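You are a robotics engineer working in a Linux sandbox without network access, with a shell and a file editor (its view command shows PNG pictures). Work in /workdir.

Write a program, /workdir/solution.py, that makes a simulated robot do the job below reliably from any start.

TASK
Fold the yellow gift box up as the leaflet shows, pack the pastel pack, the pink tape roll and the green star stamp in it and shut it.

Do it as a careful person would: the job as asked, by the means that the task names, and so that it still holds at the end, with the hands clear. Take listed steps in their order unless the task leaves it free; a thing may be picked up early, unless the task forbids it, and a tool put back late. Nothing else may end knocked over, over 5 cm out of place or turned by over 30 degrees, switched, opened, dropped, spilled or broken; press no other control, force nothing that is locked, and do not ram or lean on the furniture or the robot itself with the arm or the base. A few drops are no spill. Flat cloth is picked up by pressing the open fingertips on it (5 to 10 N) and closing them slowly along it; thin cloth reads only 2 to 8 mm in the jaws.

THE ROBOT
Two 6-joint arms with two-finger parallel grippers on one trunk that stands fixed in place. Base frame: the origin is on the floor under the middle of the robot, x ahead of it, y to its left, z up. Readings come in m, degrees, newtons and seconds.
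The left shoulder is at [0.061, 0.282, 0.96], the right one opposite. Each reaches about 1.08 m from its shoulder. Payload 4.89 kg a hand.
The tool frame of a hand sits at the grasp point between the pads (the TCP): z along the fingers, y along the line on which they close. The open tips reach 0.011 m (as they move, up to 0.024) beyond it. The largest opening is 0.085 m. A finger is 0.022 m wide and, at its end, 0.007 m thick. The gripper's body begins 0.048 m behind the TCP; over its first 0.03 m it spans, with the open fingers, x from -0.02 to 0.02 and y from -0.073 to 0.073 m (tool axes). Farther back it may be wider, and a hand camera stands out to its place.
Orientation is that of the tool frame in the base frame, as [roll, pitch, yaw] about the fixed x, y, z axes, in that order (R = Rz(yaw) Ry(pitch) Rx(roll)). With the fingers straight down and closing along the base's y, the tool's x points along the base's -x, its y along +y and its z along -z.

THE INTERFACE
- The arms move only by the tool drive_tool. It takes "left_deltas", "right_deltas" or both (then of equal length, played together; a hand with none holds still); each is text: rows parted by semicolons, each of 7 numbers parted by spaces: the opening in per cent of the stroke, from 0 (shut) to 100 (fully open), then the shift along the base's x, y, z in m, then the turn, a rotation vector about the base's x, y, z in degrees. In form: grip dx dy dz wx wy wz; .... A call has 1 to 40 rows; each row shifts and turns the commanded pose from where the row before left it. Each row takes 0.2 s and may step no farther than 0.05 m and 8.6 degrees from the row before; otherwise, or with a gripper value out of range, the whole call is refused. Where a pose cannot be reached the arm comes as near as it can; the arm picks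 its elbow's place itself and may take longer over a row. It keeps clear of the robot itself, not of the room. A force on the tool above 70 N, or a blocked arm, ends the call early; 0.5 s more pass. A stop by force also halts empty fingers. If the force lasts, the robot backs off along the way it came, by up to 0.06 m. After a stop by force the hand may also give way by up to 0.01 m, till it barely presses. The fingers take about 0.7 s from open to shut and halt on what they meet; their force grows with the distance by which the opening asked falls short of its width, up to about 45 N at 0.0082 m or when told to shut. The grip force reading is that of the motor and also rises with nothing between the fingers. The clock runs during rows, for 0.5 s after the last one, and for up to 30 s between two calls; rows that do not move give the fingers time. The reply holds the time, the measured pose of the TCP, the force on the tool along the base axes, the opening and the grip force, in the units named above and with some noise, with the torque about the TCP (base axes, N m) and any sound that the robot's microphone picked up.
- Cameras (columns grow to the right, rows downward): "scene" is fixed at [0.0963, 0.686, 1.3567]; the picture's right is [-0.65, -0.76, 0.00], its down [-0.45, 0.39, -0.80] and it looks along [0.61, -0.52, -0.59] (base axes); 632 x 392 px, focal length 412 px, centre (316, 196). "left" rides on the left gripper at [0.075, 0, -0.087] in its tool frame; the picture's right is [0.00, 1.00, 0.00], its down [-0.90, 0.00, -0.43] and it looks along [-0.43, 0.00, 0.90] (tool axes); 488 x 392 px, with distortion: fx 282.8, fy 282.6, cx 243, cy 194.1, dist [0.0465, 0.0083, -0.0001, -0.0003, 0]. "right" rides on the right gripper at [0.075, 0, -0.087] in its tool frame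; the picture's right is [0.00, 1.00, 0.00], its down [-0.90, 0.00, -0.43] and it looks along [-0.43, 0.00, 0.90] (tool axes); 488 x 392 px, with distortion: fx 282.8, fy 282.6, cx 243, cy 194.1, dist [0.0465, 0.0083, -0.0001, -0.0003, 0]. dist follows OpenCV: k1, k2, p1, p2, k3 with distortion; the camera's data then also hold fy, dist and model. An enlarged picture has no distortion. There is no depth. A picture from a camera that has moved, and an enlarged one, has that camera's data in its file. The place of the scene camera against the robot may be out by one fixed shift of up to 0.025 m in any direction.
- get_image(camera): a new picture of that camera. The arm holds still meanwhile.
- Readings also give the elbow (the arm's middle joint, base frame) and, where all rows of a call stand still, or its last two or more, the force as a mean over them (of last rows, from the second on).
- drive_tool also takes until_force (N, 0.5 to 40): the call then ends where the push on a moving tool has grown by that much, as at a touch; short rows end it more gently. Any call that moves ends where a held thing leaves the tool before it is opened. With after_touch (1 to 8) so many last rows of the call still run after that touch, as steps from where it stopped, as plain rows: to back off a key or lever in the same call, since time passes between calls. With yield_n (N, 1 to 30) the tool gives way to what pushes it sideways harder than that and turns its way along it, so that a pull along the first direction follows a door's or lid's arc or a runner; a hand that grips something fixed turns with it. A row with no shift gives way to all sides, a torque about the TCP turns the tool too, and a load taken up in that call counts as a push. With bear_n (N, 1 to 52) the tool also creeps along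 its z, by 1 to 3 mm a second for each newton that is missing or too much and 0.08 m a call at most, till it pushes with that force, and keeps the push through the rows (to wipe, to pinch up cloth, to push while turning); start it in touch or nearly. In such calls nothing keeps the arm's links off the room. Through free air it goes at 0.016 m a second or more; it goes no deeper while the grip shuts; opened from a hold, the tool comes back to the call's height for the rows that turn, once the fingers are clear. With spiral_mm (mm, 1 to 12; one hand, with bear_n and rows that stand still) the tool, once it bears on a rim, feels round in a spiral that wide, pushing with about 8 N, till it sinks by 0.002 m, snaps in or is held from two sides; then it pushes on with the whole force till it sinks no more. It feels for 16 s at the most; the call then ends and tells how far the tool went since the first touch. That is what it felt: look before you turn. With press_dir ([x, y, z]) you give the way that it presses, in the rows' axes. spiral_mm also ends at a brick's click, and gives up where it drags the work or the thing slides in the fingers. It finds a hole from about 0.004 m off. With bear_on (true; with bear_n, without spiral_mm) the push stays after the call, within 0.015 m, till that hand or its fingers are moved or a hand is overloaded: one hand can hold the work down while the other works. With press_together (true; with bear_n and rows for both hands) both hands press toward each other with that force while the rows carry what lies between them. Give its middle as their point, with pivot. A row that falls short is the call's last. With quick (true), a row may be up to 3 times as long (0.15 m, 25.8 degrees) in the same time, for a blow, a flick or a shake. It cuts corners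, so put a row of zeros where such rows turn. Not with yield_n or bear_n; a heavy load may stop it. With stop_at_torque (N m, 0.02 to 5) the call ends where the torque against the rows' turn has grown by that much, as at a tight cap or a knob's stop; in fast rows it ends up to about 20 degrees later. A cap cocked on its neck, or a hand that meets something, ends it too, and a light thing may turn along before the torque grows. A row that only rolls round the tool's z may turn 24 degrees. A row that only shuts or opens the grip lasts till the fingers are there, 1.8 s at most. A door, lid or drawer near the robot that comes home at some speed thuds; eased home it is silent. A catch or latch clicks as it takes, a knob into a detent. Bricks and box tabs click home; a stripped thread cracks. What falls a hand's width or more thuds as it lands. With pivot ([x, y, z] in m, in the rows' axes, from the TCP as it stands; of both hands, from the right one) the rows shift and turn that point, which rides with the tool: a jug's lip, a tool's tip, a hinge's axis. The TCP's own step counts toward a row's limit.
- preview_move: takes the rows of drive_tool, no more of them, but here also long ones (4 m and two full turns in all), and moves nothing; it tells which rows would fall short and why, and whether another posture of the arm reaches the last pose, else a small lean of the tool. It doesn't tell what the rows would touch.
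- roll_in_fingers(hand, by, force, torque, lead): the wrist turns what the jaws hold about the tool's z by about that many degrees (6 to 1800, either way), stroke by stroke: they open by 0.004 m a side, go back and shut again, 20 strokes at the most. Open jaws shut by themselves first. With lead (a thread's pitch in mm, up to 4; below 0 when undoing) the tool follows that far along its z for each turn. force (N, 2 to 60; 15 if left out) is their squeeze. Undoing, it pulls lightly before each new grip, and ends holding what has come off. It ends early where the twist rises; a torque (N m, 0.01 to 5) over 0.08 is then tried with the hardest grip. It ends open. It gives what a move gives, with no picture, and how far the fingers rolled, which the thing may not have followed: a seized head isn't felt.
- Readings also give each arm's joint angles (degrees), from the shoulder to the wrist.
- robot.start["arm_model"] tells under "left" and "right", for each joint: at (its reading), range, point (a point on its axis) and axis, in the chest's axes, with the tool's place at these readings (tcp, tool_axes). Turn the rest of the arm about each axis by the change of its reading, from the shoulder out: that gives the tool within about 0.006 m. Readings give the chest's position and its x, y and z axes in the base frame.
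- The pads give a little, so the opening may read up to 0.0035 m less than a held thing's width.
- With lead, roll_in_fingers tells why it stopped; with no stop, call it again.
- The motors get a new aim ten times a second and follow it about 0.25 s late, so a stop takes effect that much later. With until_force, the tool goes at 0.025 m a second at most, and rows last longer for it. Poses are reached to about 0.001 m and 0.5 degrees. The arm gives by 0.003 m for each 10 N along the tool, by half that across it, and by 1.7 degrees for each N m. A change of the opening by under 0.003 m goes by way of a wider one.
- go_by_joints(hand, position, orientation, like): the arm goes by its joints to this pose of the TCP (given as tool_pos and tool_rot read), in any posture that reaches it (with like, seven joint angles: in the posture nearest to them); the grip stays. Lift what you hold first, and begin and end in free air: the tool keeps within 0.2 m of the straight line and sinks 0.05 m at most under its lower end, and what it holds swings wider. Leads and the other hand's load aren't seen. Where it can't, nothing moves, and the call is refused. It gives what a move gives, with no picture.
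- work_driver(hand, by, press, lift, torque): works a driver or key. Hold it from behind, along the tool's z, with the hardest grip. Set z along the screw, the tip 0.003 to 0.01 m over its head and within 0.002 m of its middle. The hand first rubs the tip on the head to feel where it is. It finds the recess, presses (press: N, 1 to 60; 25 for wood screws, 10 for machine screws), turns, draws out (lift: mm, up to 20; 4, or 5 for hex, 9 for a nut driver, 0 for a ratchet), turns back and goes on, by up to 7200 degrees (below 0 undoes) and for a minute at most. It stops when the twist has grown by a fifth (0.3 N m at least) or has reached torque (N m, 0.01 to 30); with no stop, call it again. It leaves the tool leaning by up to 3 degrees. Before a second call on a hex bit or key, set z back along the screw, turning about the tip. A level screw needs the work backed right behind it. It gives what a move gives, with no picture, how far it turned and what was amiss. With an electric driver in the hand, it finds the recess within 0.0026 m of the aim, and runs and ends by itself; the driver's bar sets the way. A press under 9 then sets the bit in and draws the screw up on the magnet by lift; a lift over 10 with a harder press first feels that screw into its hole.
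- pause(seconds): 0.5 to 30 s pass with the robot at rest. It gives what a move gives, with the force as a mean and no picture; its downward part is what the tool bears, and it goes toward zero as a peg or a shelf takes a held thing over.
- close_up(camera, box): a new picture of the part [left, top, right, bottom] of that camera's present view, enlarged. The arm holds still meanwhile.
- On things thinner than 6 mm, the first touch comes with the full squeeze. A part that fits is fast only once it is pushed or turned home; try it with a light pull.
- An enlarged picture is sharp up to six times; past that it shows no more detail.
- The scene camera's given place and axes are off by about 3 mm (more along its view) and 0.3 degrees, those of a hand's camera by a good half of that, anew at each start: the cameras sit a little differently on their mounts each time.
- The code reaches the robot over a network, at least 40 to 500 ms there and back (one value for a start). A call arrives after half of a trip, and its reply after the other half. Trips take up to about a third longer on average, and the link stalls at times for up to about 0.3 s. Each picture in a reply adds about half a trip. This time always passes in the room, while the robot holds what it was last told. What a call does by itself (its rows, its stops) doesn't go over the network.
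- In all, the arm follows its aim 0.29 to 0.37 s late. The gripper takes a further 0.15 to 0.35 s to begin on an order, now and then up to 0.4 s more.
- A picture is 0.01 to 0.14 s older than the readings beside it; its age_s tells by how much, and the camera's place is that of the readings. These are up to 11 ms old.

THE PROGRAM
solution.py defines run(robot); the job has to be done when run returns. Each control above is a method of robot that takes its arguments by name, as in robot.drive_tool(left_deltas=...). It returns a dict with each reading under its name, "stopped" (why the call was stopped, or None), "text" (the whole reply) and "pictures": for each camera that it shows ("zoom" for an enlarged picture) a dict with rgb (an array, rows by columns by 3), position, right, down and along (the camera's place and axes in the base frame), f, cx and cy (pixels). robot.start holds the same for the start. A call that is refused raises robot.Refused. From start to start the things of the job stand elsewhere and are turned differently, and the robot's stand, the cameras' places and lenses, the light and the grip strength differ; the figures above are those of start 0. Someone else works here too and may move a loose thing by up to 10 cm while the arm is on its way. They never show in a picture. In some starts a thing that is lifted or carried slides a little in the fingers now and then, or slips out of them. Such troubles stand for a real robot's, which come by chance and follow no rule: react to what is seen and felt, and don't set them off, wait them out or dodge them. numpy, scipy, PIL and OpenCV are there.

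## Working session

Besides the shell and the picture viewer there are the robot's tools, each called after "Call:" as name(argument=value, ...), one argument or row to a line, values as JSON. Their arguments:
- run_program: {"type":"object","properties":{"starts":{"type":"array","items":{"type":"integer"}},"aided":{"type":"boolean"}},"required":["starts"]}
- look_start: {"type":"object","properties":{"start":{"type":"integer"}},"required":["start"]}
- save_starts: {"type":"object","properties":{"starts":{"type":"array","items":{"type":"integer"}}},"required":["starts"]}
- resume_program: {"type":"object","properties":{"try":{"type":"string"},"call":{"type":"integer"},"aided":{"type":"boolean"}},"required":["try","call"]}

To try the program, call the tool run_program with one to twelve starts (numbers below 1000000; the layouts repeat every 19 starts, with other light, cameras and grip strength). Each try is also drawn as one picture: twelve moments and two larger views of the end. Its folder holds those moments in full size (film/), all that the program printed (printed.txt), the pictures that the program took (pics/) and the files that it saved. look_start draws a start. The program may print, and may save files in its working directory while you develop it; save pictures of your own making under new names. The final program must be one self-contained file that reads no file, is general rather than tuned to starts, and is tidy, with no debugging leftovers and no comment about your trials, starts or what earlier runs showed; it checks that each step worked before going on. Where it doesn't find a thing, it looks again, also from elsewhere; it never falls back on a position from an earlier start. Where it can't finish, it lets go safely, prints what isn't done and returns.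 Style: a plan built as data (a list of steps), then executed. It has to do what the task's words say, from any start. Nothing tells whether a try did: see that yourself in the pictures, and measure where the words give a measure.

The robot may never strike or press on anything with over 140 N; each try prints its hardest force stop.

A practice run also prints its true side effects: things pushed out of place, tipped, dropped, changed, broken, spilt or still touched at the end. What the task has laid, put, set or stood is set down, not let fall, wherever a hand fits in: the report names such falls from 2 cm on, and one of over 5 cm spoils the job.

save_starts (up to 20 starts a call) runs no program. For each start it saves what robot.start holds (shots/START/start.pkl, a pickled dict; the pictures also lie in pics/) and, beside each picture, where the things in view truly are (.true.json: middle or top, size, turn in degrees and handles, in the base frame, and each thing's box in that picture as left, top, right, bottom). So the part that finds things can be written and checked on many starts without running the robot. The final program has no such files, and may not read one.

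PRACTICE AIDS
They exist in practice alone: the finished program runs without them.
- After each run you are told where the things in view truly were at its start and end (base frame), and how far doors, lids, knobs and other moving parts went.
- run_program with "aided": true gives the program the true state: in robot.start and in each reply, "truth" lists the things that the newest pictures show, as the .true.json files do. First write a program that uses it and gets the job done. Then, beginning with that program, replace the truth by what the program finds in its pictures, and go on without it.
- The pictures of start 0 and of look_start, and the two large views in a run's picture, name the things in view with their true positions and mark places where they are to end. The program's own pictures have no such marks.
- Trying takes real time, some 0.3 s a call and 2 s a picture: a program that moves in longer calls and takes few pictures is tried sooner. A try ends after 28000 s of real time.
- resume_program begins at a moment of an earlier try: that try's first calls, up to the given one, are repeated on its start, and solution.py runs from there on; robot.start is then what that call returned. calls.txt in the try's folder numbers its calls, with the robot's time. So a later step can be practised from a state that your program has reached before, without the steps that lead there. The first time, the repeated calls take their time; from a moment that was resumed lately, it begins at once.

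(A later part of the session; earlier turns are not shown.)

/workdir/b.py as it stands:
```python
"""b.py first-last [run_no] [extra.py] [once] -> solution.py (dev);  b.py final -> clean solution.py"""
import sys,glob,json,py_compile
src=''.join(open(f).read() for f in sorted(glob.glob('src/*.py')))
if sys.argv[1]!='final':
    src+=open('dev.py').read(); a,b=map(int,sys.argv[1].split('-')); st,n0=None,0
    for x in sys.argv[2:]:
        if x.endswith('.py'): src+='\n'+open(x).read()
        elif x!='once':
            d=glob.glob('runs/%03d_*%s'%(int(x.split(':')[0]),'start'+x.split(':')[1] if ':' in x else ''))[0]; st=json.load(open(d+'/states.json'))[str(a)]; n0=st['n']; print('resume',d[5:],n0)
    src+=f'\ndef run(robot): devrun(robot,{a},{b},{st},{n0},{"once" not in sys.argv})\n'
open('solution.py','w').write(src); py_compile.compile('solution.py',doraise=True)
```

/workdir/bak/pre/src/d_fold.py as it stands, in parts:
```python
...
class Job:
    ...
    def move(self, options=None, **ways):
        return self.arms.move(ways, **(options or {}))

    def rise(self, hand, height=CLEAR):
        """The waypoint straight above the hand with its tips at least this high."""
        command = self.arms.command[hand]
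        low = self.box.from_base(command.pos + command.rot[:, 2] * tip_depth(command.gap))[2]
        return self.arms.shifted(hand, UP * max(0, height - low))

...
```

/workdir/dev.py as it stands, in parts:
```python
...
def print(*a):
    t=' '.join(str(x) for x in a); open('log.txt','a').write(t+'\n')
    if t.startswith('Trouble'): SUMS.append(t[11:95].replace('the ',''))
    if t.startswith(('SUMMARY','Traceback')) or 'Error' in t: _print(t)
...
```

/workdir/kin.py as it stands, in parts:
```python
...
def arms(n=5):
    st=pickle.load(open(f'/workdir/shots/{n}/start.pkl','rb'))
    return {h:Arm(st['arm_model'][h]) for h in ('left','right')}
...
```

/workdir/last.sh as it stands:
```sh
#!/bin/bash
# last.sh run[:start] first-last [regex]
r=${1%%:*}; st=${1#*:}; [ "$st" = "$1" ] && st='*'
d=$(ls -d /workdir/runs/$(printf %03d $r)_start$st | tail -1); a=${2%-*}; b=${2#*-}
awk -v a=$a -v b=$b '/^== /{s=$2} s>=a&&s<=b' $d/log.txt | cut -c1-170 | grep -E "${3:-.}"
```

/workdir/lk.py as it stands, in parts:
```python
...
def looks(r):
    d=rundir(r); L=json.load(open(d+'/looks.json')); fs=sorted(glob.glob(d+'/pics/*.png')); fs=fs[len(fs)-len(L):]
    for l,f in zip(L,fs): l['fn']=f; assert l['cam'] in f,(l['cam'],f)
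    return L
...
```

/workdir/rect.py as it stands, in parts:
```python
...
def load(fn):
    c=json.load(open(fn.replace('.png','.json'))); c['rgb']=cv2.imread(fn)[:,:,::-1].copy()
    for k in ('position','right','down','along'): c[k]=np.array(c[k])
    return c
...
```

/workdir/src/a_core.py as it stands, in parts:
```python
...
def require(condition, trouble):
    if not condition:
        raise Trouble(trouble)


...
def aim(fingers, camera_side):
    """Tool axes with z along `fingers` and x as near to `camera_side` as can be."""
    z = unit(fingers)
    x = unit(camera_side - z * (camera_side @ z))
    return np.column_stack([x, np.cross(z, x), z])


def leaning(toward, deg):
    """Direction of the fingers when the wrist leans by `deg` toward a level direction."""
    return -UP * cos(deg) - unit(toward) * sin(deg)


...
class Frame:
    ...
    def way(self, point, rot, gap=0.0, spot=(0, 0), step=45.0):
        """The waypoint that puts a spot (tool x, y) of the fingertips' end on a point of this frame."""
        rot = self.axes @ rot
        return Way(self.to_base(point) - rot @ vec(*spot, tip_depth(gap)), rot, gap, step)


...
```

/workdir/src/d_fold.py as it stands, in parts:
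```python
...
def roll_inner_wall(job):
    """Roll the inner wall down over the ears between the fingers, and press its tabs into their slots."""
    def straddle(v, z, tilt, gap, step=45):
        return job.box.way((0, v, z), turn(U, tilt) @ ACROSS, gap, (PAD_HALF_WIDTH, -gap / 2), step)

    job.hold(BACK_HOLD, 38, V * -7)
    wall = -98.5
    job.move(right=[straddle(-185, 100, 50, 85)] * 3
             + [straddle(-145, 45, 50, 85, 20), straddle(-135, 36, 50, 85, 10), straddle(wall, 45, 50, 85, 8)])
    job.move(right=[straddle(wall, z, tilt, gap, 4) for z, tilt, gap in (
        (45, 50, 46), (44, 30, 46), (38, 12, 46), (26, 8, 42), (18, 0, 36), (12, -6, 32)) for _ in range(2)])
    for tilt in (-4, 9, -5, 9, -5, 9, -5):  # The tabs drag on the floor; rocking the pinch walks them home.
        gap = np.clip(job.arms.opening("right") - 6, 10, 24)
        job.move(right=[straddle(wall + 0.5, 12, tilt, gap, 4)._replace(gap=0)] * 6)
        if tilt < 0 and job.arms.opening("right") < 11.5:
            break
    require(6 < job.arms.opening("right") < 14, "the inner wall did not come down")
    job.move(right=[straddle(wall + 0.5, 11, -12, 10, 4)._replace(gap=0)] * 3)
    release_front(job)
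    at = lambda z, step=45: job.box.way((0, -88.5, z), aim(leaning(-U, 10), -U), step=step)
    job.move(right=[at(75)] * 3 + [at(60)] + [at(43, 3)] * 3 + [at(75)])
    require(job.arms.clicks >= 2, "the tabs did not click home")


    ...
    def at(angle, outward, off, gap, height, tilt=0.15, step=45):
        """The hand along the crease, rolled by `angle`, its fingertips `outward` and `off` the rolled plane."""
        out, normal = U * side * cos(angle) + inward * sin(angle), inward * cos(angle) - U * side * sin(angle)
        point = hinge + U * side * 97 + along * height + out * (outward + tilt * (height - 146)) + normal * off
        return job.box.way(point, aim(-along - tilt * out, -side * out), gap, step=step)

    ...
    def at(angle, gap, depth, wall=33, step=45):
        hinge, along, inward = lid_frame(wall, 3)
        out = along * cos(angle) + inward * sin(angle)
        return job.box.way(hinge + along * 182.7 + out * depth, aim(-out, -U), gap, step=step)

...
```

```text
truly, at the start (base frame, m): yellow gift box middle [0.719, 0.244, 0.741], turned 4.0 degrees; pastel pack middle [0.668, -0.173, 0.754], turned 138.0 degrees; yellow gift box inside top [0.719, 0.246, 0.743], turned 4.0 degrees; pink tape roll middle [0.721, -0.098, 0.754], turned 132.0 degrees; green star stamp middle [0.793, -0.083, 0.755], turned 120.0 degrees; yellow gift box left back ear middle [0.584, 0.357, 0.741], turned to 0.0 degrees (shut 90.0, open 0.0); yellow gift box left lid wing middle [0.586, 0.478, 0.741], turned to 0.0 degrees (shut 90.0, open 0.0); yellow gift box back wall middle [0.711, 0.366, 0.741], turned to -0.0 degrees (shut 90.0, open 0.0); yellow gift box left side middle [0.592, 0.235, 0.741], turned to 0.0 degrees (shut 90.0, open 0.0); yellow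 gift box lid middle [0.703, 0.483, 0.741], turned to 0.0 degrees (shut 90.0, open 0.0); yellow gift box lid flap middle [0.695, 0.595, 0.741], turned to 0.0 degrees (shut 90.0, open 0.0); wooden board middle [0.716, -0.129, 0.745], turned 132.0 degrees; yellow gift box left front ear middle [0.6, 0.113, 0.741], turned to -0.0 degrees (shut 90.0, open 0.0); yellow gift box right back ear middle [0.837, 0.374, 0.741], turned to 0.0 degrees (shut 90.0, open 0.0); yellow gift box right lid wing middle [0.819, 0.494, 0.741], turned to 0.0 degrees (shut 90.0, open 0.0); yellow gift box front wall middle [0.727, 0.122, 0.741], turned to -0.0 degrees (shut 90.0, open 0.0)
truly, at the end (base frame, m): yellow gift box wall top middle [0.694, 0.092, 0.793], turned to 87.0 degrees (shut 90.0, open 0.0); yellow gift box lid flap middle [0.693, 0.1, 0.773], turned to 87.7 degrees (shut 90.0, open 0.0); yellow gift box front wall middle [0.695, 0.089, 0.767], turned to 89.4 degrees (shut 90.0, open 0.0); yellow gift box inner wall middle [0.694, 0.096, 0.768], turned to 92.2 degrees (shut 90.0, open 0.0); yellow gift box lid middle [0.673, 0.19, 0.793], turned to 91.9 degrees (shut 90.0, open 0.0); yellow gift box left lid wing middle [0.582, 0.167, 0.773], turned to 98.2 degrees (shut 90.0, open 0.0); yellow gift box right lid wing middle [0.765, 0.207, 0.773], turned to 98.6 degrees (shut 90.0, open 0.0); yellow gift box left side middle [0.575, 0.162, 0.767], turned to 90.1 degrees (shut 90.0, open 0.0); yellow gift box right side middle [0.774, 0.205, 0.767], turned to 89.6 degrees (shut 90.0, open 0.0); yellow gift box back wall middle [0.653, 0.279, 0.767], turned to 87.6 degrees (shut 90.0, open 0.0); wooden board middle [0.716, -0.129, 0.745], turned 132.0 degrees; leaflet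 middle [1.078, 0.283, 0.873], turned -81.0 degrees
truly, parts that move: yellow gift box left back ear turns from 90 (shut) to 0 (open) degrees: 0 at the start, -54.4 to 157.9 on the way, 91 at the end; yellow gift box left lid wing turns from 90 (shut) to 0 (open) degrees: 0 at the start, -0.1 to 167.4 on the way, 98.2 at the end; yellow gift box back wall turns from 90 (shut) to 0 (open) degrees: -0 at the start, -0.2 to 90.6 on the way, 87.6 at the end; yellow gift box left side turns from 90 (shut) to 0 (open) degrees: 0 at the start, 0 to 153.5 on the way, 90.1 at the end; yellow gift box lid turns from 90 (shut) to 0 (open) degrees: 0 at the start, -1.4 to 91.9 on the way, 91.9 at the end; yellow gift box lid flap turns from 90 (shut) to 0 (open) degrees: 0 at the start, -3.9 to 134.3 on the way, 87.7 at the end; yellow gift box left front ear turns from 90 (shut) to 0 (open) degrees: -0 at the start, -54.4 to 152.7 on the way, 89.6 at the end; yellow gift box right back ear turns from 90 (shut) to 0 (open) degrees: 0 at the start, -34.2 to 160.4 on the way, 92.9 at the end
SUMMARY t715 rt1174 []

start 87: the program ran to its end; ended at 644 s after 241 calls; force stops 0; side effects: none; picture: runs/050_start87/film.png
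truly, at the start (base frame, m): yellow gift box middle [0.821, 0.201, 0.741], turned 1.0 degrees; pastel pack middle [0.742, -0.244, 0.754], turned -164.0 degrees; yellow gift box inside top [0.821, 0.203, 0.743], turned 1.0 degrees; pink tape roll middle [0.706, -0.159, 0.754], turned -170.0 degrees; green star stamp middle [0.732, -0.091, 0.755], turned 178.0 degrees; yellow gift box left side middle [0.693, 0.199, 0.741], turned to 0.0 degrees (shut 90.0, open 0.0); yellow gift box left back ear middle [0.692, 0.321, 0.741], turned to 0.0 degrees (shut 90.0, open 0.0); wooden board middle [0.73, -0.18, 0.745], turned -170.0 degrees; yellow gift box left front ear middle [0.695, 0.077, 0.741], turned to -0.0 degrees (shut 90.0, open 0.0); yellow gift box back wall middle [0.819, 0.324, 0.741], turned to -0.0 degrees (shut 90.0, open 0.0); yellow gift box left lid wing middle [0.7, 0.442, 0.741], turned to 0.0 degrees (shut 90.0, open 0.0); yellow face cloth middle [0.791, -0.47, 0.755]; yellow gift box front wall middle [0.822, 0.079, 0.741], turned to -0.0 degrees (shut 90.0, open 0.0); yellow gift box wall top middle [0.823, 0.05, 0.741], turned to -0.0 degrees (shut 90.0, open 0.0); yellow gift box inner wall middle [0.823, 0.022, 0.741], turned to 0.0 degrees (shut 90.0, open 0.0); yellow gift box lid middle [0.817, 0.441, 0.741], turned to 0.0 degrees (shut 90.0, open 0.0)
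truly, at the end (base frame, m): yellow gift box middle [0.715, 0.182, 0.741], turned 12.0 degrees; yellow gift box wall top middle [0.735, 0.091, 0.793], turned to 82.3 degrees (shut 90.0, open 0.0); yellow gift box lid flap middle [0.734, 0.099, 0.775], turned to 88.2 degrees (shut 90.0, open 0.0); yellow gift box front wall middle [0.736, 0.088, 0.767], turned to 89.5 degrees (shut 90.0, open 0.0); yellow gift box inner wall middle [0.735, 0.095, 0.768], turned to 96.8 degrees (shut 90.0, open 0.0); yellow gift box lid middle [0.714, 0.189, 0.794], turned to 91.4 degrees (shut 90.0, open 0.0); yellow gift box left lid wing middle [0.621, 0.165, 0.774], turned to 93.5 degrees (shut 90.0, open 0.0); yellow gift box right lid wing middle [0.808, 0.206, 0.774], turned to 95.3 degrees (shut 90.0, open 0.0); yellow gift box left side middle [0.616, 0.161, 0.767], turned to 90.4 degrees (shut 90.0, open 0.0); yellow gift box right side middle [0.815, 0.204, 0.767], turned to 89.5 degrees (shut 90.0, open 0.0); yellow gift box back wall middle [0.695, 0.278, 0.767], turned to 87.5 degrees (shut 90.0, open 0.0); wooden board middle [0.73, -0.18, 0.745], turned -169.0 degrees; leaflet middle [1.101, 0.194, 0.873], turned -90.0 degrees
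truly, parts that move: yellow gift box left side turns from 90 (shut) to 0 (open) degrees: 0 at the start, 0 to 154.9 on the way, 90.4 at the end; yellow gift box left back ear turns from 90 (shut) to 0 (open) degrees: 0 at the start, -59 to 158.9 on the way, 90.7 at the end; yellow gift box left front ear turns from 90 (shut) to 0 (open) degrees: -0 at the start, -59 to 152.9 on the way, 89.6 at the end; yellow gift box back wall turns from 90 (shut) to 0 (open) degrees: -0 at the start, -0.1 to 90.6 on the way, 87.5 at the end; yellow gift box left lid wing turns from 90 (shut) to 0 (open) degrees: 0 at the start, -0.2 to 162.9 on the way, 93.5 at the end; yellow gift box front wall turns from 90 (shut) to 0 (open) degrees: -0 at the start, -0.1 to 90.6 on the way, 89.5 at the end; yellow gift box wall top turns from 90 (shut) to 0 (open) degrees: -0 at the start, -0 to 97.6 on the way, 82.3 at the end; yellow gift box inner wall turns from 90 (shut) to 0 (open) degrees: 0 at the start, 0 to 108.1 on the way, 96.8 at the end
SUMMARY t644 rt1085 []

start 88: the program ran to its end; ended at 681 s after 241 calls; force stops 0; side effects: none; picture: runs/050_start88/film.png
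truly, at the start (base frame, m): yellow gift box middle [0.691, 0.284, 0.741], turned 6.0 degrees; pastel pack middle [0.602, -0.055, 0.754], turned 108.0 degrees; yellow gift box inside top [0.691, 0.286, 0.743], turned 6.0 degrees; pink tape roll middle [0.685, -0.016, 0.754], turned 102.0 degrees; green star stamp middle [0.755, -0.04, 0.755], turned 90.0 degrees; yellow gift box back wall middle [0.679, 0.405, 0.741], turned to -0.0 degrees (shut 90.0, open 0.0); yellow gift box lid middle [0.667, 0.522, 0.741], turned to 0.0 degrees (shut 90.0, open 0.0); yellow gift box left back ear middle [0.552, 0.392, 0.741], turned to 0.0 degrees (shut 90.0, open 0.0); yellow gift box left lid wing middle [0.55, 0.513, 0.741], turned to 0.0 degrees (shut 90.0, open 0.0); yellow gift box right back ear middle [0.805, 0.418, 0.741], turned to 0.0 degrees (shut 90.0, open 0.0); yellow gift box left side middle [0.564, 0.271, 0.741], turned to 0.0 degrees (shut 90.0, open 0.0); yellow gift box right lid wing middle [0.783, 0.537, 0.741], turned to 0.0 degrees (shut 90.0, open 0.0); yellow gift box lid flap middle [0.655, 0.634, 0.741], turned to 0.0 degrees (shut 90.0, open 0.0); yellow gift box right side middle [0.818, 0.297, 0.741], turned to 0.0 degrees (shut 90.0, open 0.0); wooden board middle [0.665, -0.041, 0.745], turned 102.0 degrees; yellow gift box front wall middle [0.703, 0.162, 0.741], turned to -0.0 degrees (shut 90.0, open 0.0)
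truly, at the end (base frame, m): yellow gift box wall top middle [0.666, 0.124, 0.793], turned to 83.0 degrees (shut 90.0, open 0.0); yellow gift box lid flap middle [0.664, 0.132, 0.771], turned to 87.4 degrees (shut 90.0, open 0.0); yellow gift box front wall middle [0.667, 0.12, 0.767], turned to 89.5 degrees (shut 90.0, open 0.0); yellow gift box inner wall middle [0.665, 0.127, 0.768], turned to 96.2 degrees (shut 90.0, open 0.0); yellow gift box lid middle [0.644, 0.222, 0.793], turned to 92.4 degrees (shut 90.0, open 0.0); yellow gift box left lid wing middle [0.552, 0.198, 0.772], turned to 94.8 degrees (shut 90.0, open 0.0); yellow gift box right lid wing middle [0.739, 0.24, 0.772], turned to 91.1 degrees (shut 90.0, open 0.0); yellow gift box left side middle [0.547, 0.193, 0.767], turned to 90.5 degrees (shut 90.0, open 0.0); yellow gift box right side middle [0.745, 0.237, 0.767], turned to 89.6 degrees (shut 90.0, open 0.0); wooden board middle [0.665, -0.041, 0.745], turned 102.0 degrees; yellow gift box back wall middle [0.624, 0.31, 0.767], turned to 87.6 degrees (shut 90.0, open 0.0); leaflet middle [1.012, 0.345, 0.873], turned -96.0 degrees
truly, parts that move: yellow gift box back wall turns from 90 (shut) to 0 (open) degrees: -0 at the start, -0.2 to 90.6 on the way, 87.6 at the end; yellow gift box lid turns from 90 (shut) to 0 (open) degrees: 0 at the start, -1.4 to 92.4 on the way, 92.4 at the end; yellow gift box left back ear turns from 90 (shut) to 0 (open) degrees: 0 at the start, -55.6 to 156.8 on the way, 90.9 at the end; yellow gift box left lid wing turns from 90 (shut) to 0 (open) degrees: 0 at the start, 0 to 162.8 on the way, 94.8 at the end; yellow gift box right back ear turns from 90 (shut) to 0 (open) degrees: 0 at the start,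 -40.9 to 160.6 on the way, 93 at the end; yellow gift box left side turns from 90 (shut) to 0 (open) degrees: 0 at the start, 0 to 153.9 on the way, 90.5 at the end; yellow gift box right lid wing turns from 90 (shut) to 0 (open) degrees: 0 at the start, 0 to 164.8 on the way, 91.1 at the end; yellow gift box lid flap turns from 90 (shut) to 0 (open) degrees: 0 at the start, -4.9 to 134.9 on the way, 87.4 at the end
SUMMARY t680 rt1164 []
```

```bash
cd /workdir && mkdir -p bak/050 && cp src/* bak/050/ && python3 - <<'E'
import json
for s in (85,87,88,79,71,74):
    L=json.load(open(f'runs/050_start{s}/looks.json')); out=[]; last=None
    for l in L:
        t=l['T'].get('yellow gift box wall top')
        if t and l['step']>=10 and (last is None or abs(t['now']-last)>.5): out.append('s%d#%d:%.0f'%(l['step'],l['n'],t['now'])); last=t['now']
    print(s,*out)
print({k:v for k,v in t.items() if k!='box'})
E
./last.sh 50:85 10-11 | cut -c1-120; ./last.sh 50:85 19-19 | cut -c1-120
```

```text
85 s10#104:81 s19#242:82
87 s10#104:82 s19#239:82
88 s10#104:82 s19#239:83
79 s10#106:85
71 s10#102:92 s12#118:90 s19#233:89
74 s10#105:90 s12#121:89
{'name': 'yellow gift box wall top', 'centre': [0.728, 0.094, 0.793], 'moves': 'turns', 'axis': [-0.97, -0.24, 0.0], 'pivot': [0.729, 0.091, 0.792], 'now': 88.4, 'shut_open': [90.0, 0.0]}
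== 10 roll the inner wall over #92 t271
#93 t273 l[-1.3 61.5 3.2] F[1 -5 38] w0.2
#94 t278 r[10.3 -77.7 82] F[1 -2 1] w85.0
#95 t286 r[8.7 -83.9 16] F[0 4 0] w32.2
#96 t288 r[8.8 -86.1 17.1] F[-0 2 -0] w22.0
#97 t291 r[8.5 -90 18.2] F[0 13 -4] w14.9
#98 t294 r[8.7 -92.7 19.4] F[-3 5 3] w11.2
#99 t296 r[9.2 -94.4 19] F[-6 -4 8] w15.2
#100 t298 r[9.7 -92.6 19.3] F[-0 -1 -0] w30.3 LAG r 5.8 2.3
#102 t304 r[-0.2 -92 77.1] F[0 -1 1] w0.0 heard: click, click
> look r moved3.0 153/0.87 #104 err[-0.7 -1.3 -0] +0.2 fw~89 wt~90 iw~90 | fw=90 iw=98 nfe=90 wt=81
== 11 turn the box #104 t306
#105 t312 r[-0.9 -91.8 19.7] F[2 9 -1] w9.7
#106 t313 r[-1 -91.8 19.7] F[2 8 -0] w9.7
#108 t321 r[16 -204.8 20.9] F[0 -0 0] w9.7
> look l moved3.1 136/0.94 #110 err[-1.2 0.8 -0] +0.1 |
== 19 shut the lid #223 t585
> look l moved0.8 147/0.84 146/0.83 #224 err[-1.4 2.9 -0] +0.2 |
#226 t597 r[-0.7 -92.9 17.8] F[-0 0 -0] w9.5
#227 t598 r[-0.7 -92.9 17.8] F[1 -0 0] w9.5
#230 t607 r[-0.9 -95.4 53.2] F[-4 -3 22] w0.1
#232 t617 l[-0 93.3 83] F[-0 3 0] w0.0
#233 t620 l[-1 32.3 89.4] F[0 2 1] w0.0
#234 t622 l[-0.4 15.7 86.4] F[0 2 2] w0.0
#235 t624 r[0.3 -96.9 53] F[-5 -6 23] w0.1
#236 t625 l[-0.6 9.6 68.3] F[0 -0 2] w0.0
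#238 t630 l[0.3 8.3 53.4] F[-3 0 13] w0.0
> look l moved1.8 192/0.91 #242 err[-1.3 0 -0] +0.4 bw~88 l~92 | l=92 lf=88
> end #244 err[-1.3 0 -0] +0.2 l~92 bw~88 | bw=88 nbe=91 l=92
SUMMARY t662 rt1065 []
```

View /workdir/runs/050_start81/film.png

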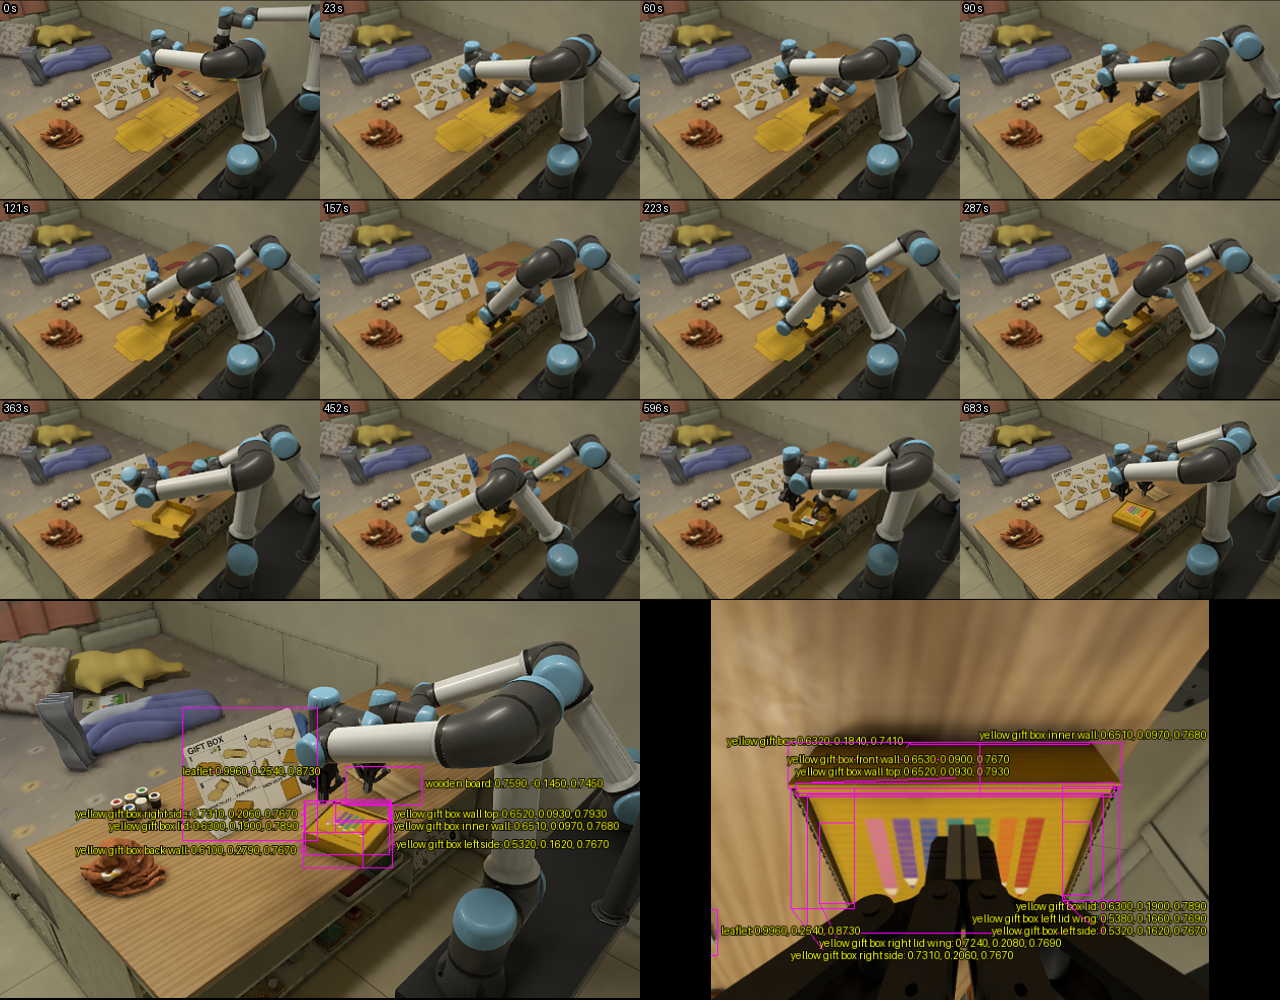

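```bash
cd /workdir && python3 - <<'E'
p='src/d_fold.py'; s=open(p).read()
old=s[s.index('    at = lambda z, step=45: job.box.way((0, -88.5, z)'):s.index('    require(job.arms.clicks >= 2')]
new='''    at = lambda v, z, step=45: job.box.way((0, v, z), aim(leaning(-U, 10), -U), step=step)
    job.move(right=[at(-88.5, 75)] * 3)
    for v in (-88.5, -85.5):  # The second press, on the inner edge alone, levels the top of the wall.
        job.move(right=[at(v, 62)] + [at(v, 43, 3)] * 3 + [at(v, 62)])
    job.move(right=[job.rise("right", 75)])
'''
s=s.replace(old,new); open(p,'w').write(s)
E
python3 b.py 0-11
```

```text
(no output)
```

Call:
run_program(
  starts=[85,87,88,71],
  aided=true,
)

```text
start 85: the program ran to its end; ended at 409 s after 143 calls; force stops 0; side effects: gift box front is still touched; gift box inner is still touched; picture: runs/051_start85/film.png
truly, at the start (base frame, m): yellow gift box middle [0.691, 0.272, 0.741], turned 26.0 degrees; pastel pack middle [0.708, -0.095, 0.754], turned 108.0 degrees; yellow gift box inside top [0.69, 0.273, 0.743], turned 26.0 degrees; pink tape roll middle [0.792, -0.057, 0.754], turned 102.0 degrees; green star stamp middle [0.862, -0.081, 0.755], turned 90.0 degrees; yellow gift box left back ear middle [0.523, 0.325, 0.741], turned to 0.0 degrees (shut 90.0, open 0.0); yellow gift box back wall middle [0.637, 0.382, 0.741], turned to -0.0 degrees (shut 90.0, open 0.0); yellow gift box left lid wing middle [0.479, 0.438, 0.741], turned to 0.0 degrees (shut 90.0, open 0.0); yellow gift box lid middle [0.585, 0.486, 0.741], turned to -0.0 degrees (shut 90.0, open 0.0); yellow gift box left side middle [0.577, 0.216, 0.741], turned to 0.0 degrees (shut 90.0, open 0.0); yellow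 gift box right back ear middle [0.751, 0.437, 0.741], turned to 0.0 degrees (shut 90.0, open 0.0); yellow gift box right lid wing middle [0.689, 0.541, 0.741], turned to 0.0 degrees (shut 90.0, open 0.0); yellow gift box lid flap middle [0.536, 0.587, 0.741], turned to 0.0 degrees (shut 90.0, open 0.0); wooden board middle [0.772, -0.082, 0.745], turned 102.0 degrees; yellow gift box left front ear middle [0.631, 0.106, 0.741], turned to -0.0 degrees (shut 90.0, open 0.0); yellow gift box right side middle [0.805, 0.328, 0.741], turned to 0.0 degrees (shut 90.0, open 0.0)
truly, at the end (base frame, m): yellow gift box middle [0.647, 0.204, 0.742], turned 13.0 degrees; yellow gift box inside top [0.647, 0.206, 0.743], turned 13.0 degrees; pink tape roll middle [0.792, -0.057, 0.754], turned 102.0 degrees; yellow gift box wall top middle [0.667, 0.113, 0.793], turned to 83.2 degrees (shut 90.0, open 0.0); yellow gift box inner wall middle [0.667, 0.116, 0.768], turned to 97.3 degrees (shut 90.0, open 0.0); yellow gift box front wall middle [0.668, 0.11, 0.767], turned to 89.7 degrees (shut 90.0, open 0.0); yellow gift box left front ear middle [0.597, 0.098, 0.767], turned to 89.6 degrees (shut 90.0, open 0.0); yellow gift box right front ear middle [0.738, 0.129, 0.768], turned to 89.6 degrees (shut 90.0, open 0.0); yellow gift box left side middle [0.548, 0.182, 0.767], turned to 89.6 degrees (shut 90.0, open 0.0); yellow gift box right side middle [0.747, 0.227, 0.767], turned to 88.9 degrees (shut 90.0, open 0.0); yellow gift box left back ear middle [0.556, 0.279, 0.767], turned to 91.8 degrees (shut 90.0, open 0.0); yellow gift box right back ear middle [0.699, 0.311, 0.768], turned to 90.4 degrees (shut 90.0, open 0.0); yellow gift box back wall middle [0.621,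 0.324, 0.742], turned to 0.0 degrees (shut 90.0, open 0.0); wooden board middle [0.772, -0.082, 0.745], turned 102.0 degrees; yellow gift box lid middle [0.595, 0.438, 0.742], turned to -0.0 degrees (shut 90.0, open 0.0); yellow gift box left lid wing middle [0.48, 0.416, 0.742], turned to 0.0 degrees (shut 90.0, open 0.0)
truly, parts that move: yellow gift box left back ear turns from 90 (shut) to 0 (open) degrees: 0 at the start, -51.6 to 158.7 on the way, 91.8 at the end; yellow gift box back wall turns from 90 (shut) to 0 (open) degrees: -0 at the start, -0.3 to 0.3 on the way, 0 at the end; yellow gift box left lid wing turns from 90 (shut) to 0 (open) degrees: 0 at the start, 0 to 0 on the way, 0 at the end; yellow gift box lid turns from 90 (shut) to 0 (open) degrees: -0 at the start, -0.3 to 0.2 on the way, -0 at the end; yellow gift box left side turns from 90 (shut) to 0 (open) degrees: 0 at the start, 0 to 152.7 on the way, 89.6 at the end; yellow gift box right back ear turns from 90 (shut) to 0 (open) degrees: 0 at the start, -39.1 to 156.5 on the way, 90.4 at the end; yellow gift box right lid wing turns from 90 (shut) to 0 (open) degrees: 0 at the start, 0 to 0 on the way, 0 at the end; yellow gift box lid flap turns from 90 (shut) to 0 (open) degrees: 0 at the start, 0 to 0 on the way, 0 at the end
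SUMMARY t409 rt675 ["'roll inner wall over': inner wall did not come down"]

start 87: the program ran to its end; ended at 324 s after 114 calls; force stops 0; side effects: gift box front is still touched; gift box inner is still touched; picture: runs/051_start87/film.png
truly, at the start (base frame, m): yellow gift box middle [0.821, 0.201, 0.741], turned 1.0 degrees; pastel pack middle [0.742, -0.244, 0.754], turned -164.0 degrees; yellow gift box inside top [0.821, 0.203, 0.743], turned 1.0 degrees; pink tape roll middle [0.706, -0.159, 0.754], turned -170.0 degrees; green star stamp middle [0.732, -0.091, 0.755], turned 178.0 degrees; yellow gift box left side middle [0.693, 0.199, 0.741], turned to 0.0 degrees (shut 90.0, open 0.0); yellow gift box left back ear middle [0.692, 0.321, 0.741], turned to 0.0 degrees (shut 90.0, open 0.0); wooden board middle [0.73, -0.18, 0.745], turned -170.0 degrees; yellow gift box left front ear middle [0.695, 0.077, 0.741], turned to -0.0 degrees (shut 90.0, open 0.0); yellow gift box back wall middle [0.819, 0.324, 0.741], turned to -0.0 degrees (shut 90.0, open 0.0); yellow gift box left lid wing middle [0.7, 0.442, 0.741], turned to 0.0 degrees (shut 90.0, open 0.0); yellow face cloth middle [0.791, -0.47, 0.755]; yellow gift box front wall middle [0.822, 0.079, 0.741], turned to -0.0 degrees (shut 90.0, open 0.0); yellow gift box wall top middle [0.823, 0.05, 0.741], turned to -0.0 degrees (shut 90.0, open 0.0); yellow gift box inner wall middle [0.823, 0.022, 0.741], turned to 0.0 degrees (shut 90.0, open 0.0); yellow gift box lid middle [0.817, 0.441, 0.741], turned to 0.0 degrees (shut 90.0, open 0.0)
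truly, at the end (base frame, m): yellow gift box middle [0.717, 0.182, 0.742], turned 13.0 degrees; pastel pack middle [0.742, -0.244, 0.754], turned -164.0 degrees; yellow gift box inside top [0.717, 0.184, 0.743], turned 13.0 degrees; pink tape roll middle [0.706, -0.159, 0.754], turned -170.0 degrees; green star stamp middle [0.732, -0.091, 0.755], turned 178.0 degrees; yellow gift box inner wall middle [0.738, 0.094, 0.767], turned to 90.9 degrees (shut 90.0, open 0.0); yellow gift box front wall middle [0.739, 0.088, 0.767], turned to 89.8 degrees (shut 90.0, open 0.0); yellow gift box wall top middle [0.738, 0.091, 0.793], turned to 89.7 degrees (shut 90.0, open 0.0); yellow gift box left front ear middle [0.668, 0.075, 0.767], turned to 89.6 degrees (shut 90.0, open 0.0); yellow gift box left side middle [0.619, 0.159, 0.767], turned to 90.5 degrees (shut 90.0, open 0.0); yellow gift box right side middle [0.816, 0.205, 0.767], turned to 89.2 degrees (shut 90.0, open 0.0); yellow gift box left back ear middle [0.626, 0.255, 0.767], turned to 92.4 degrees (shut 90.0, open 0.0); yellow gift box right back ear middle [0.768, 0.289, 0.767], turned to 90.9 degrees (shut 90.0, open 0.0); yellow gift box back wall middle [0.69, 0.301, 0.742], turned to -0.0 degrees (shut 90.0, open 0.0); yellow gift box lid middle [0.663, 0.415, 0.742], turned to -0.0 degrees (shut 90.0, open 0.0); wooden board middle [0.73, -0.18, 0.745], turned -170.0 degrees
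truly, parts that move: yellow gift box left side turns from 90 (shut) to 0 (open) degrees: 0 at the start, 0 to 155.2 on the way, 90.5 at the end; yellow gift box left back ear turns from 90 (shut) to 0 (open) degrees: 0 at the start, -59.9 to 159.7 on the way, 92.4 at the end; yellow gift box left front ear turns from 90 (shut) to 0 (open) degrees: -0 at the start, -60 to 153.2 on the way, 89.6 at the end; yellow gift box back wall turns from 90 (shut) to 0 (open) degrees: -0 at the start, -0.4 to 0.4 on the way, -0 at the end; yellow gift box left lid wing turns from 90 (shut) to 0 (open) degrees: 0 at the start, 0 to 0 on the way, -0 at the end; yellow gift box front wall turns from 90 (shut) to 0 (open) degrees: -0 at the start, -0.1 to 90.6 on the way, 89.8 at the end; yellow gift box wall top turns from 90 (shut) to 0 (open) degrees: -0 at the start, -0 to 97.6 on the way, 89.7 at the end; yellow gift box inner wall turns from 90 (shut) to 0 (open) degrees: 0 at the start, 0 to 107.3 on the way, 90.9 at the end
SUMMARY t323 rt565 []

start 88: the program ran to its end; ended at 342 s after 113 calls; force stops 0; side effects: gift box front is still touched; gift box inner is still touched; picture: runs/051_start88/film.png
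truly, at the start (base frame, m): yellow gift box middle [0.691, 0.284, 0.741], turned 6.0 degrees; pastel pack middle [0.602, -0.055, 0.754], turned 108.0 degrees; yellow gift box inside top [0.691, 0.286, 0.743], turned 6.0 degrees; pink tape roll middle [0.685, -0.016, 0.754], turned 102.0 degrees; green star stamp middle [0.755, -0.04, 0.755], turned 90.0 degrees; yellow gift box back wall middle [0.679, 0.405, 0.741], turned to -0.0 degrees (shut 90.0, open 0.0); yellow gift box lid middle [0.667, 0.522, 0.741], turned to 0.0 degrees (shut 90.0, open 0.0); yellow gift box left back ear middle [0.552, 0.392, 0.741], turned to 0.0 degrees (shut 90.0, open 0.0); yellow gift box left lid wing middle [0.55, 0.513, 0.741], turned to 0.0 degrees (shut 90.0, open 0.0); yellow gift box right back ear middle [0.805, 0.418, 0.741], turned to 0.0 degrees (shut 90.0, open 0.0); yellow gift box left side middle [0.564, 0.271, 0.741], turned to 0.0 degrees (shut 90.0, open 0.0); yellow gift box right lid wing middle [0.783, 0.537, 0.741], turned to 0.0 degrees (shut 90.0, open 0.0); yellow gift box lid flap middle [0.655, 0.634, 0.741], turned to 0.0 degrees (shut 90.0, open 0.0); yellow gift box right side middle [0.818, 0.297, 0.741], turned to 0.0 degrees (shut 90.0, open 0.0); wooden board middle [0.665, -0.041, 0.745], turned 102.0 degrees; yellow gift box front wall middle [0.703, 0.162, 0.741], turned to -0.0 degrees (shut 90.0, open 0.0)
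truly, at the end (base frame, m): yellow gift box middle [0.647, 0.212, 0.742], turned 13.0 degrees; pastel pack middle [0.602, -0.055, 0.754], turned 108.0 degrees; yellow gift box inside top [0.646, 0.213, 0.743], turned 13.0 degrees; pink tape roll middle [0.685, -0.016, 0.754], turned 102.0 degrees; green star stamp middle [0.755, -0.04, 0.755], turned 90.0 degrees; yellow gift box wall top middle [0.668, 0.121, 0.793], turned to 83.2 degrees (shut 90.0, open 0.0); yellow gift box inner wall middle [0.667, 0.124, 0.768], turned to 97.3 degrees (shut 90.0, open 0.0); yellow gift box front wall middle [0.669, 0.118, 0.767], turned to 89.7 degrees (shut 90.0, open 0.0); yellow gift box left front ear middle [0.598, 0.104, 0.767], turned to 89.6 degrees (shut 90.0, open 0.0); yellow gift box left side middle [0.548, 0.189, 0.768], turned to 89.9 degrees (shut 90.0, open 0.0); yellow gift box right side middle [0.746, 0.235, 0.767], turned to 89.3 degrees (shut 90.0, open 0.0); wooden board middle [0.665, -0.041, 0.745], turned 102.0 degrees; yellow gift box left back ear middle [0.555, 0.286, 0.767], turned to 90.9 degrees (shut 90.0, open 0.0); yellow gift box right back ear middle [0.697, 0.318, 0.767], turned to 93.4 degrees (shut 90.0, open 0.0); yellow gift box back wall middle [0.619, 0.331, 0.742], turned to 0.0 degrees (shut 90.0, open 0.0); yellow gift box lid middle [0.592, 0.445, 0.742], turned to -0.0 degrees (shut 90.0, open 0.0)
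truly, parts that move: yellow gift box back wall turns from 90 (shut) to 0 (open) degrees: -0 at the start, -0 to 0.4 on the way, 0 at the end; yellow gift box lid turns from 90 (shut) to 0 (open) degrees: 0 at the start, -0.4 to 0 on the way, -0 at the end; yellow gift box left back ear turns from 90 (shut) to 0 (open) degrees: 0 at the start, -53 to 156.8 on the way, 90.9 at the end; yellow gift box left lid wing turns from 90 (shut) to 0 (open) degrees: 0 at the start, 0 to 0 on the way, 0 at the end; yellow gift box right back ear turns from 90 (shut) to 0 (open) degrees: 0 at the start, -41.6 to 160.9 on the way, 93.4 at the end; yellow gift box left side turns from 90 (shut) to 0 (open) degrees: 0 at the start, 0 to 153.1 on the way, 89.9 at the end; yellow gift box right lid wing turns from 90 (shut) to 0 (open) degrees: 0 at the start, 0 to 0.1 on the way, 0.1 at the end; yellow gift box lid flap turns from 90 (shut) to 0 (open) degrees: 0 at the start, 0 to 0 on the way, 0 at the end
SUMMARY t341 rt582 []

start 71: the program ran to its end; ended at 338 s after 112 calls; force stops 0; side effects: gift box front is still touched; gift box inner is still touched; picture: runs/051_start71/film.png
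truly, at the start (base frame, m): yellow gift box middle [0.787, 0.127, 0.741], turned -1.0 degrees; pastel pack middle [0.858, -0.157, 0.754], turned -75.0 degrees; yellow gift box inside top [0.787, 0.129, 0.743], turned -1.0 degrees; pink tape roll middle [0.772, -0.191, 0.754], turned -81.0 degrees; green star stamp middle [0.704, -0.163, 0.755], turned -93.0 degrees; yellow gift box left back ear middle [0.662, 0.251, 0.741], turned to 0.0 degrees (shut 90.0, open 0.0); yellow gift box back wall middle [0.789, 0.249, 0.741], turned to -0.0 degrees (shut 90.0, open 0.0); yellow gift box left lid wing middle [0.674, 0.372, 0.741], turned to 0.0 degrees (shut 90.0, open 0.0); yellow gift box left side middle [0.66, 0.129, 0.741], turned to 0.0 degrees (shut 90.0, open 0.0); yellow gift box lid middle [0.791, 0.366, 0.741], turned to 0.0 degrees (shut 90.0, open 0.0); yellow gift box right back ear middle [0.916, 0.246, 0.741], turned to 0.0 degrees (shut 90.0, open 0.0); yellow gift box left front ear middle [0.658, 0.007, 0.741], turned to -0.0 degrees (shut 90.0, open 0.0); yellow gift box lid flap middle [0.793, 0.479, 0.741], turned to 0.0 degrees (shut 90.0, open 0.0); yellow gift box right lid wing middle [0.908, 0.368, 0.741], turned to 0.0 degrees (shut 90.0, open 0.0); yellow gift box right side middle [0.914, 0.125, 0.741], turned to 0.0 degrees (shut 90.0, open 0.0); yellow gift box front wall middle [0.785, 0.005, 0.741], turned to -0.0 degrees (shut 90.0, open 0.0)
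truly, at the end (base frame, m): yellow gift box middle [0.718, 0.18, 0.742], turned 13.0 degrees; pastel pack middle [0.858, -0.157, 0.754], turned -75.0 degrees; yellow gift box inside top [0.717, 0.182, 0.743], turned 13.0 degrees; pink tape roll middle [0.772, -0.191, 0.754], turned -81.0 degrees; yellow gift box wall top middle [0.738, 0.089, 0.793], turned to 87.2 degrees (shut 90.0, open 0.0); yellow gift box inner wall middle [0.738, 0.092, 0.768], turned to 93.4 degrees (shut 90.0, open 0.0); yellow gift box front wall middle [0.739, 0.086, 0.767], turned to 89.9 degrees (shut 90.0, open 0.0); yellow gift box left front ear middle [0.668, 0.073, 0.767], turned to 89.6 degrees (shut 90.0, open 0.0); yellow gift box left side middle [0.619, 0.157, 0.767], turned to 90.0 degrees (shut 90.0, open 0.0); yellow gift box right side middle [0.817, 0.203, 0.767], turned to 89.1 degrees (shut 90.0, open 0.0); yellow gift box left back ear middle [0.626, 0.253, 0.767], turned to 92.3 degrees (shut 90.0, open 0.0); yellow gift box right back ear middle [0.769, 0.287, 0.767], turned to 90.8 degrees (shut 90.0, open 0.0); yellow gift box back wall middle [0.691, 0.299, 0.742], turned to -0.0 degrees (shut 90.0, open 0.0); wooden board middle [0.794, -0.167, 0.745], turned -81.0 degrees; yellow gift box lid middle [0.665, 0.413, 0.742], turned to -0.0 degrees (shut 90.0, open 0.0); yellow gift box left lid wing middle [0.55, 0.391, 0.742], turned to -0.0 degrees (shut 90.0, open 0.0)
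truly, parts that move: yellow gift box left back ear turns from 90 (shut) to 0 (open) degrees: 0 at the start, -53.1 to 159.2 on the way, 92.3 at the end; yellow gift box back wall turns from 90 (shut) to 0 (open) degrees: -0 at the start, -0.2 to 0.4 on the way, -0 at the end; yellow gift box left lid wing turns from 90 (shut) to 0 (open) degrees: 0 at the start, 0 to 0 on the way, -0 at the end; yellow gift box left side turns from 90 (shut) to 0 (open) degrees: 0 at the start, 0 to 153.1 on the way, 90 at the end; yellow gift box lid turns from 90 (shut) to 0 (open) degrees: 0 at the start, -0.5 to 0.2 on the way, -0 at the end; yellow gift box right back ear turns from 90 (shut) to 0 (open) degrees: 0 at the start, -27.9 to 156.8 on the way, 90.8 at the end; yellow gift box left front ear turns from 90 (shut) to 0 (open) degrees: -0 at the start, -53.1 to 152.5 on the way, 89.6 at the end; yellow gift box lid flap turns from 90 (shut) to 0 (open) degrees: 0 at the start, 0 to 0 on the way, 0 at the end
SUMMARY t337 rt594 []
```

```bash
cd /workdir && ./last.sh 51:85 8-10 | cut -c1-130;  ./last.sh 51:88 9-10 | cut -c1-130
```

```text
== 8 fold the near front ear in #69 t195
> look r moved1.6 115/0.58 114/0.57 115/0.90 #74 err[-0.3 0.9 0.1] +0.3 |
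#75 t214 l[-1.5 58.9 3.3] F[0 -3 18] w0.3
> look r moved0.8 165/0.93 #81 err[-0.1 -0.2 0.1] +0.1 nfe~90 | nfe=90 ns=90
== 9 raise the front wall #81 t234
#82 t236 l[-1.8 59.6 2.8] F[-6 -9 42] w0.3
#83 t237 l[-1.8 59.7 2.8] F[1 -6 36] w0.3
#84 t244 r[0.4 -213.5 -0.1] F[-1 -13 3] w0.1
#85 t248 r[0.4 -197.3 41.1] F[-1 -8 3] w0.1
#88 t261 r[0.4 -56.5 50.9] F[0 0 4] w0.1
> look r moved2.1 162/0.92 #92 err[-0.6 0.3 0.1] +0.2 fw~50 wt~54 | fw=51 iw=4 wt=52
== 10 roll the inner wall over #92 t270
#93 t272 l[-1.7 59.9 3.1] F[1 -6 39] w0.3
#95 t284 r[10.2 -81.5 19.3] F[1 -2 6] w34.0
#96 t287 r[10.1 -84.2 18.1] F[-2 -4 4] w25.8
#97 t289 r[10.1 -86.2 19.8] F[-1 5 1] w21.2
#98 t292 r[10 -86 22.3] F[-1 3 9] w21.7
#99 t294 r[10 -87.6 21.1] F[1 6 4] w18.0
#100 t296 r[10 -87.5 23] F[2 3 10] w18.8
#101 t298 r[9.7 -89.4 22.2] F[1 2 6] w14.3
#102 t301 r[10 -89.2 21.2] F[-2 -0 9] w15.6
Trouble in 'roll the inner wall over': the inner wall did not come down
#103 t302 l[-1.6 61.7 3.1] F[2 -1 37] w0.3
> look r moved4.6 157/0.88 #110 err[0.3 -1.3 0.1] +0.4 fw~89 wt~90 iw~90 | fw=90 iw=104 wt=75
== 9 raise the front wall #110 t315
> look r moved1.2 151/0.85 #112 err[0.1 -2.2 0.1] +0.5 | ffe=90
#113 t324 l[-1.3 59 3.1] F[1 -8 38] w0.3
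#114 t331 r[0.2 -210.3 -0.4] F[-0 -3 6] w0.1
#115 t333 r[0.3 -206.8 -0.3] F[-1 -4 6] w0.1
#116 t334 r[-0.4 -202.2 -0.2] F[0 -3 4] w0.1
#117 t336 r[-0.6 -198 -0.3] F[-0 -4 7] w0.1
#118 t338 r[0.1 -193.6 -0.3] F[0 -3 5] w0.1
> look r moved1.1 123/0.79 112/0.74 175/0.89 #125 err[-0.2 -2.1 0.1] +0.5 fw~85 wt~54 | fw=90 iw=102 wt=77
== 10 roll the inner wall over #125 t360
#128 t376 r[10.8 -89.5 15.4] F[-2 -11 2] w10.9
#129 t377 r[10.3 -91.6 14.9] F[-3 -1 3] w15.9 heard: click, click
> look r moved4.1 158/0.90 #137 err[-0.5 -1.3 0.1] +0.1 fw~89 wt~90 iw~90 | fw=90 iw=96 wt=83
== 9 raise the front wall #81 t244
#82 t247 l[1 62 2.8] F[-4 -6 44] w0.0
#83 t248 l[1 61.9 2.8] F[-0 -5 36] w0.0
#85 t257 r[-2.2 -212.3 0] F[-0 -11 0] w0.0
#86 t258 r[-2 -211.1 0.1] F[-1 -14 2] w0.0
#87 t263 r[-1.6 -199.2 38.6] F[-1 -10 4] w0.0
#89 t272 r[-2.3 -121.1 88.8] F[2 -2 2] w0.0
#90 t276 r[-2 -58.4 51.1] F[-1 -0 4] w0.0
> look r moved3.2 152/0.84 153/0.85 151/0.85 #94 err[2.1 -2.6 0.1] +0.5 fw~50 wt~54 | fw=50 iw=6 wt=51
== 10 roll the inner wall over #94 t286
#95 t289 l[0.8 62.9 2.9] F[2 -7 38] w0.0
#96 t295 r[8.2 -77.2 82.1] F[1 -3 0] w85.0
#97 t301 r[7.9 -84 18.7] F[1 0 3] w32.7
#98 t304 r[8.4 -89.2 18.6] F[-3 -10 6] w10.4
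#99 t305 r[8.3 -91.3 18.7] F[2 5 1] w14.5
#100 t308 r[7.8 -92.7 19.3] F[-0 -0 0] w29.8 LAG r 5.7 2.5
#103 t314 r[-2.7 -91.6 64.4] F[1 -1 0] w0.0 heard: click, click
> look r moved2.1 146/0.80 145/0.80 #107 err[1.9 -3.6 0.1] +0.3 fw~90 wt~90 iw~90 | fw=90 iw=96 wt=83
```

```bash
cd /workdir && python3 b.py 0-19 && for l in 9 12 5 14; do timeout 500 python3 dry.py $l 2>&1 | grep -E "^(9|10|11|stage|  )" | head -4; done; rm -f log.txt; grep -H LAG runs/05[01]*/log.txt | cut -c6-110 | awk '{print $1,$2,$(NF-3),$(NF-2),$(NF-1),$NF}' | head -40
```

```text
                    9       
9 raise front wall   67/53   (8, 8) w2 67 t 33
10 roll inner wall   47/45   (8, 8) w2 58 t 33
11 turn box          67/52   (8, 11) w2 62 t 15
                    12      
9 raise front wall   67/50   (8, 8) w2 67 t 33
10 roll inner wall   48/42   (8, 8) w2 58 t 33
11 turn box          68/50   (8, 11) w2 63 t 15
                    5       
9 raise front wall   67/71   (8, 8) w2 68 t 33
10 roll inner wall   48/68   (8, 8) w2 55 t 33
11 turn box          68/71   (8, 11) w2 61 t 15
                    14      
9 raise front wall   66/64   (8, 8) w2 70 t 33
10 roll inner wall   47/62   (8, 8) w2 51 t 33
11 turn box          67/64   (8, 11) w2 60 t 15
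050_start71/log.txt:#97 t303 reach, approached as f
050_start74/log.txt:#100 t284 reach, approached as fa
050_start77/log.txt:#99 t276 reach, approached as f
050_start79/log.txt:#101 t285 reach, approached as far
050_start80/log.txt:#102 t303 of reach, approached as
050_start81/log.txt:#103 t309 LAG r 3.9 2.3
050_start82/log.txt:#99 t280 reach, approached as f
050_start85/log.txt:#100 t298 LAG r 5.8 2.3
050_start86/log.txt:#98 t308 reach, approached as fa
050_start87/log.txt:#100 t290 LAG r 5.7 3.1
051_start87/log.txt:#100 t290 reach, approached as f
051_start88/log.txt:#100 t308 LAG r 5.7 2.5
```

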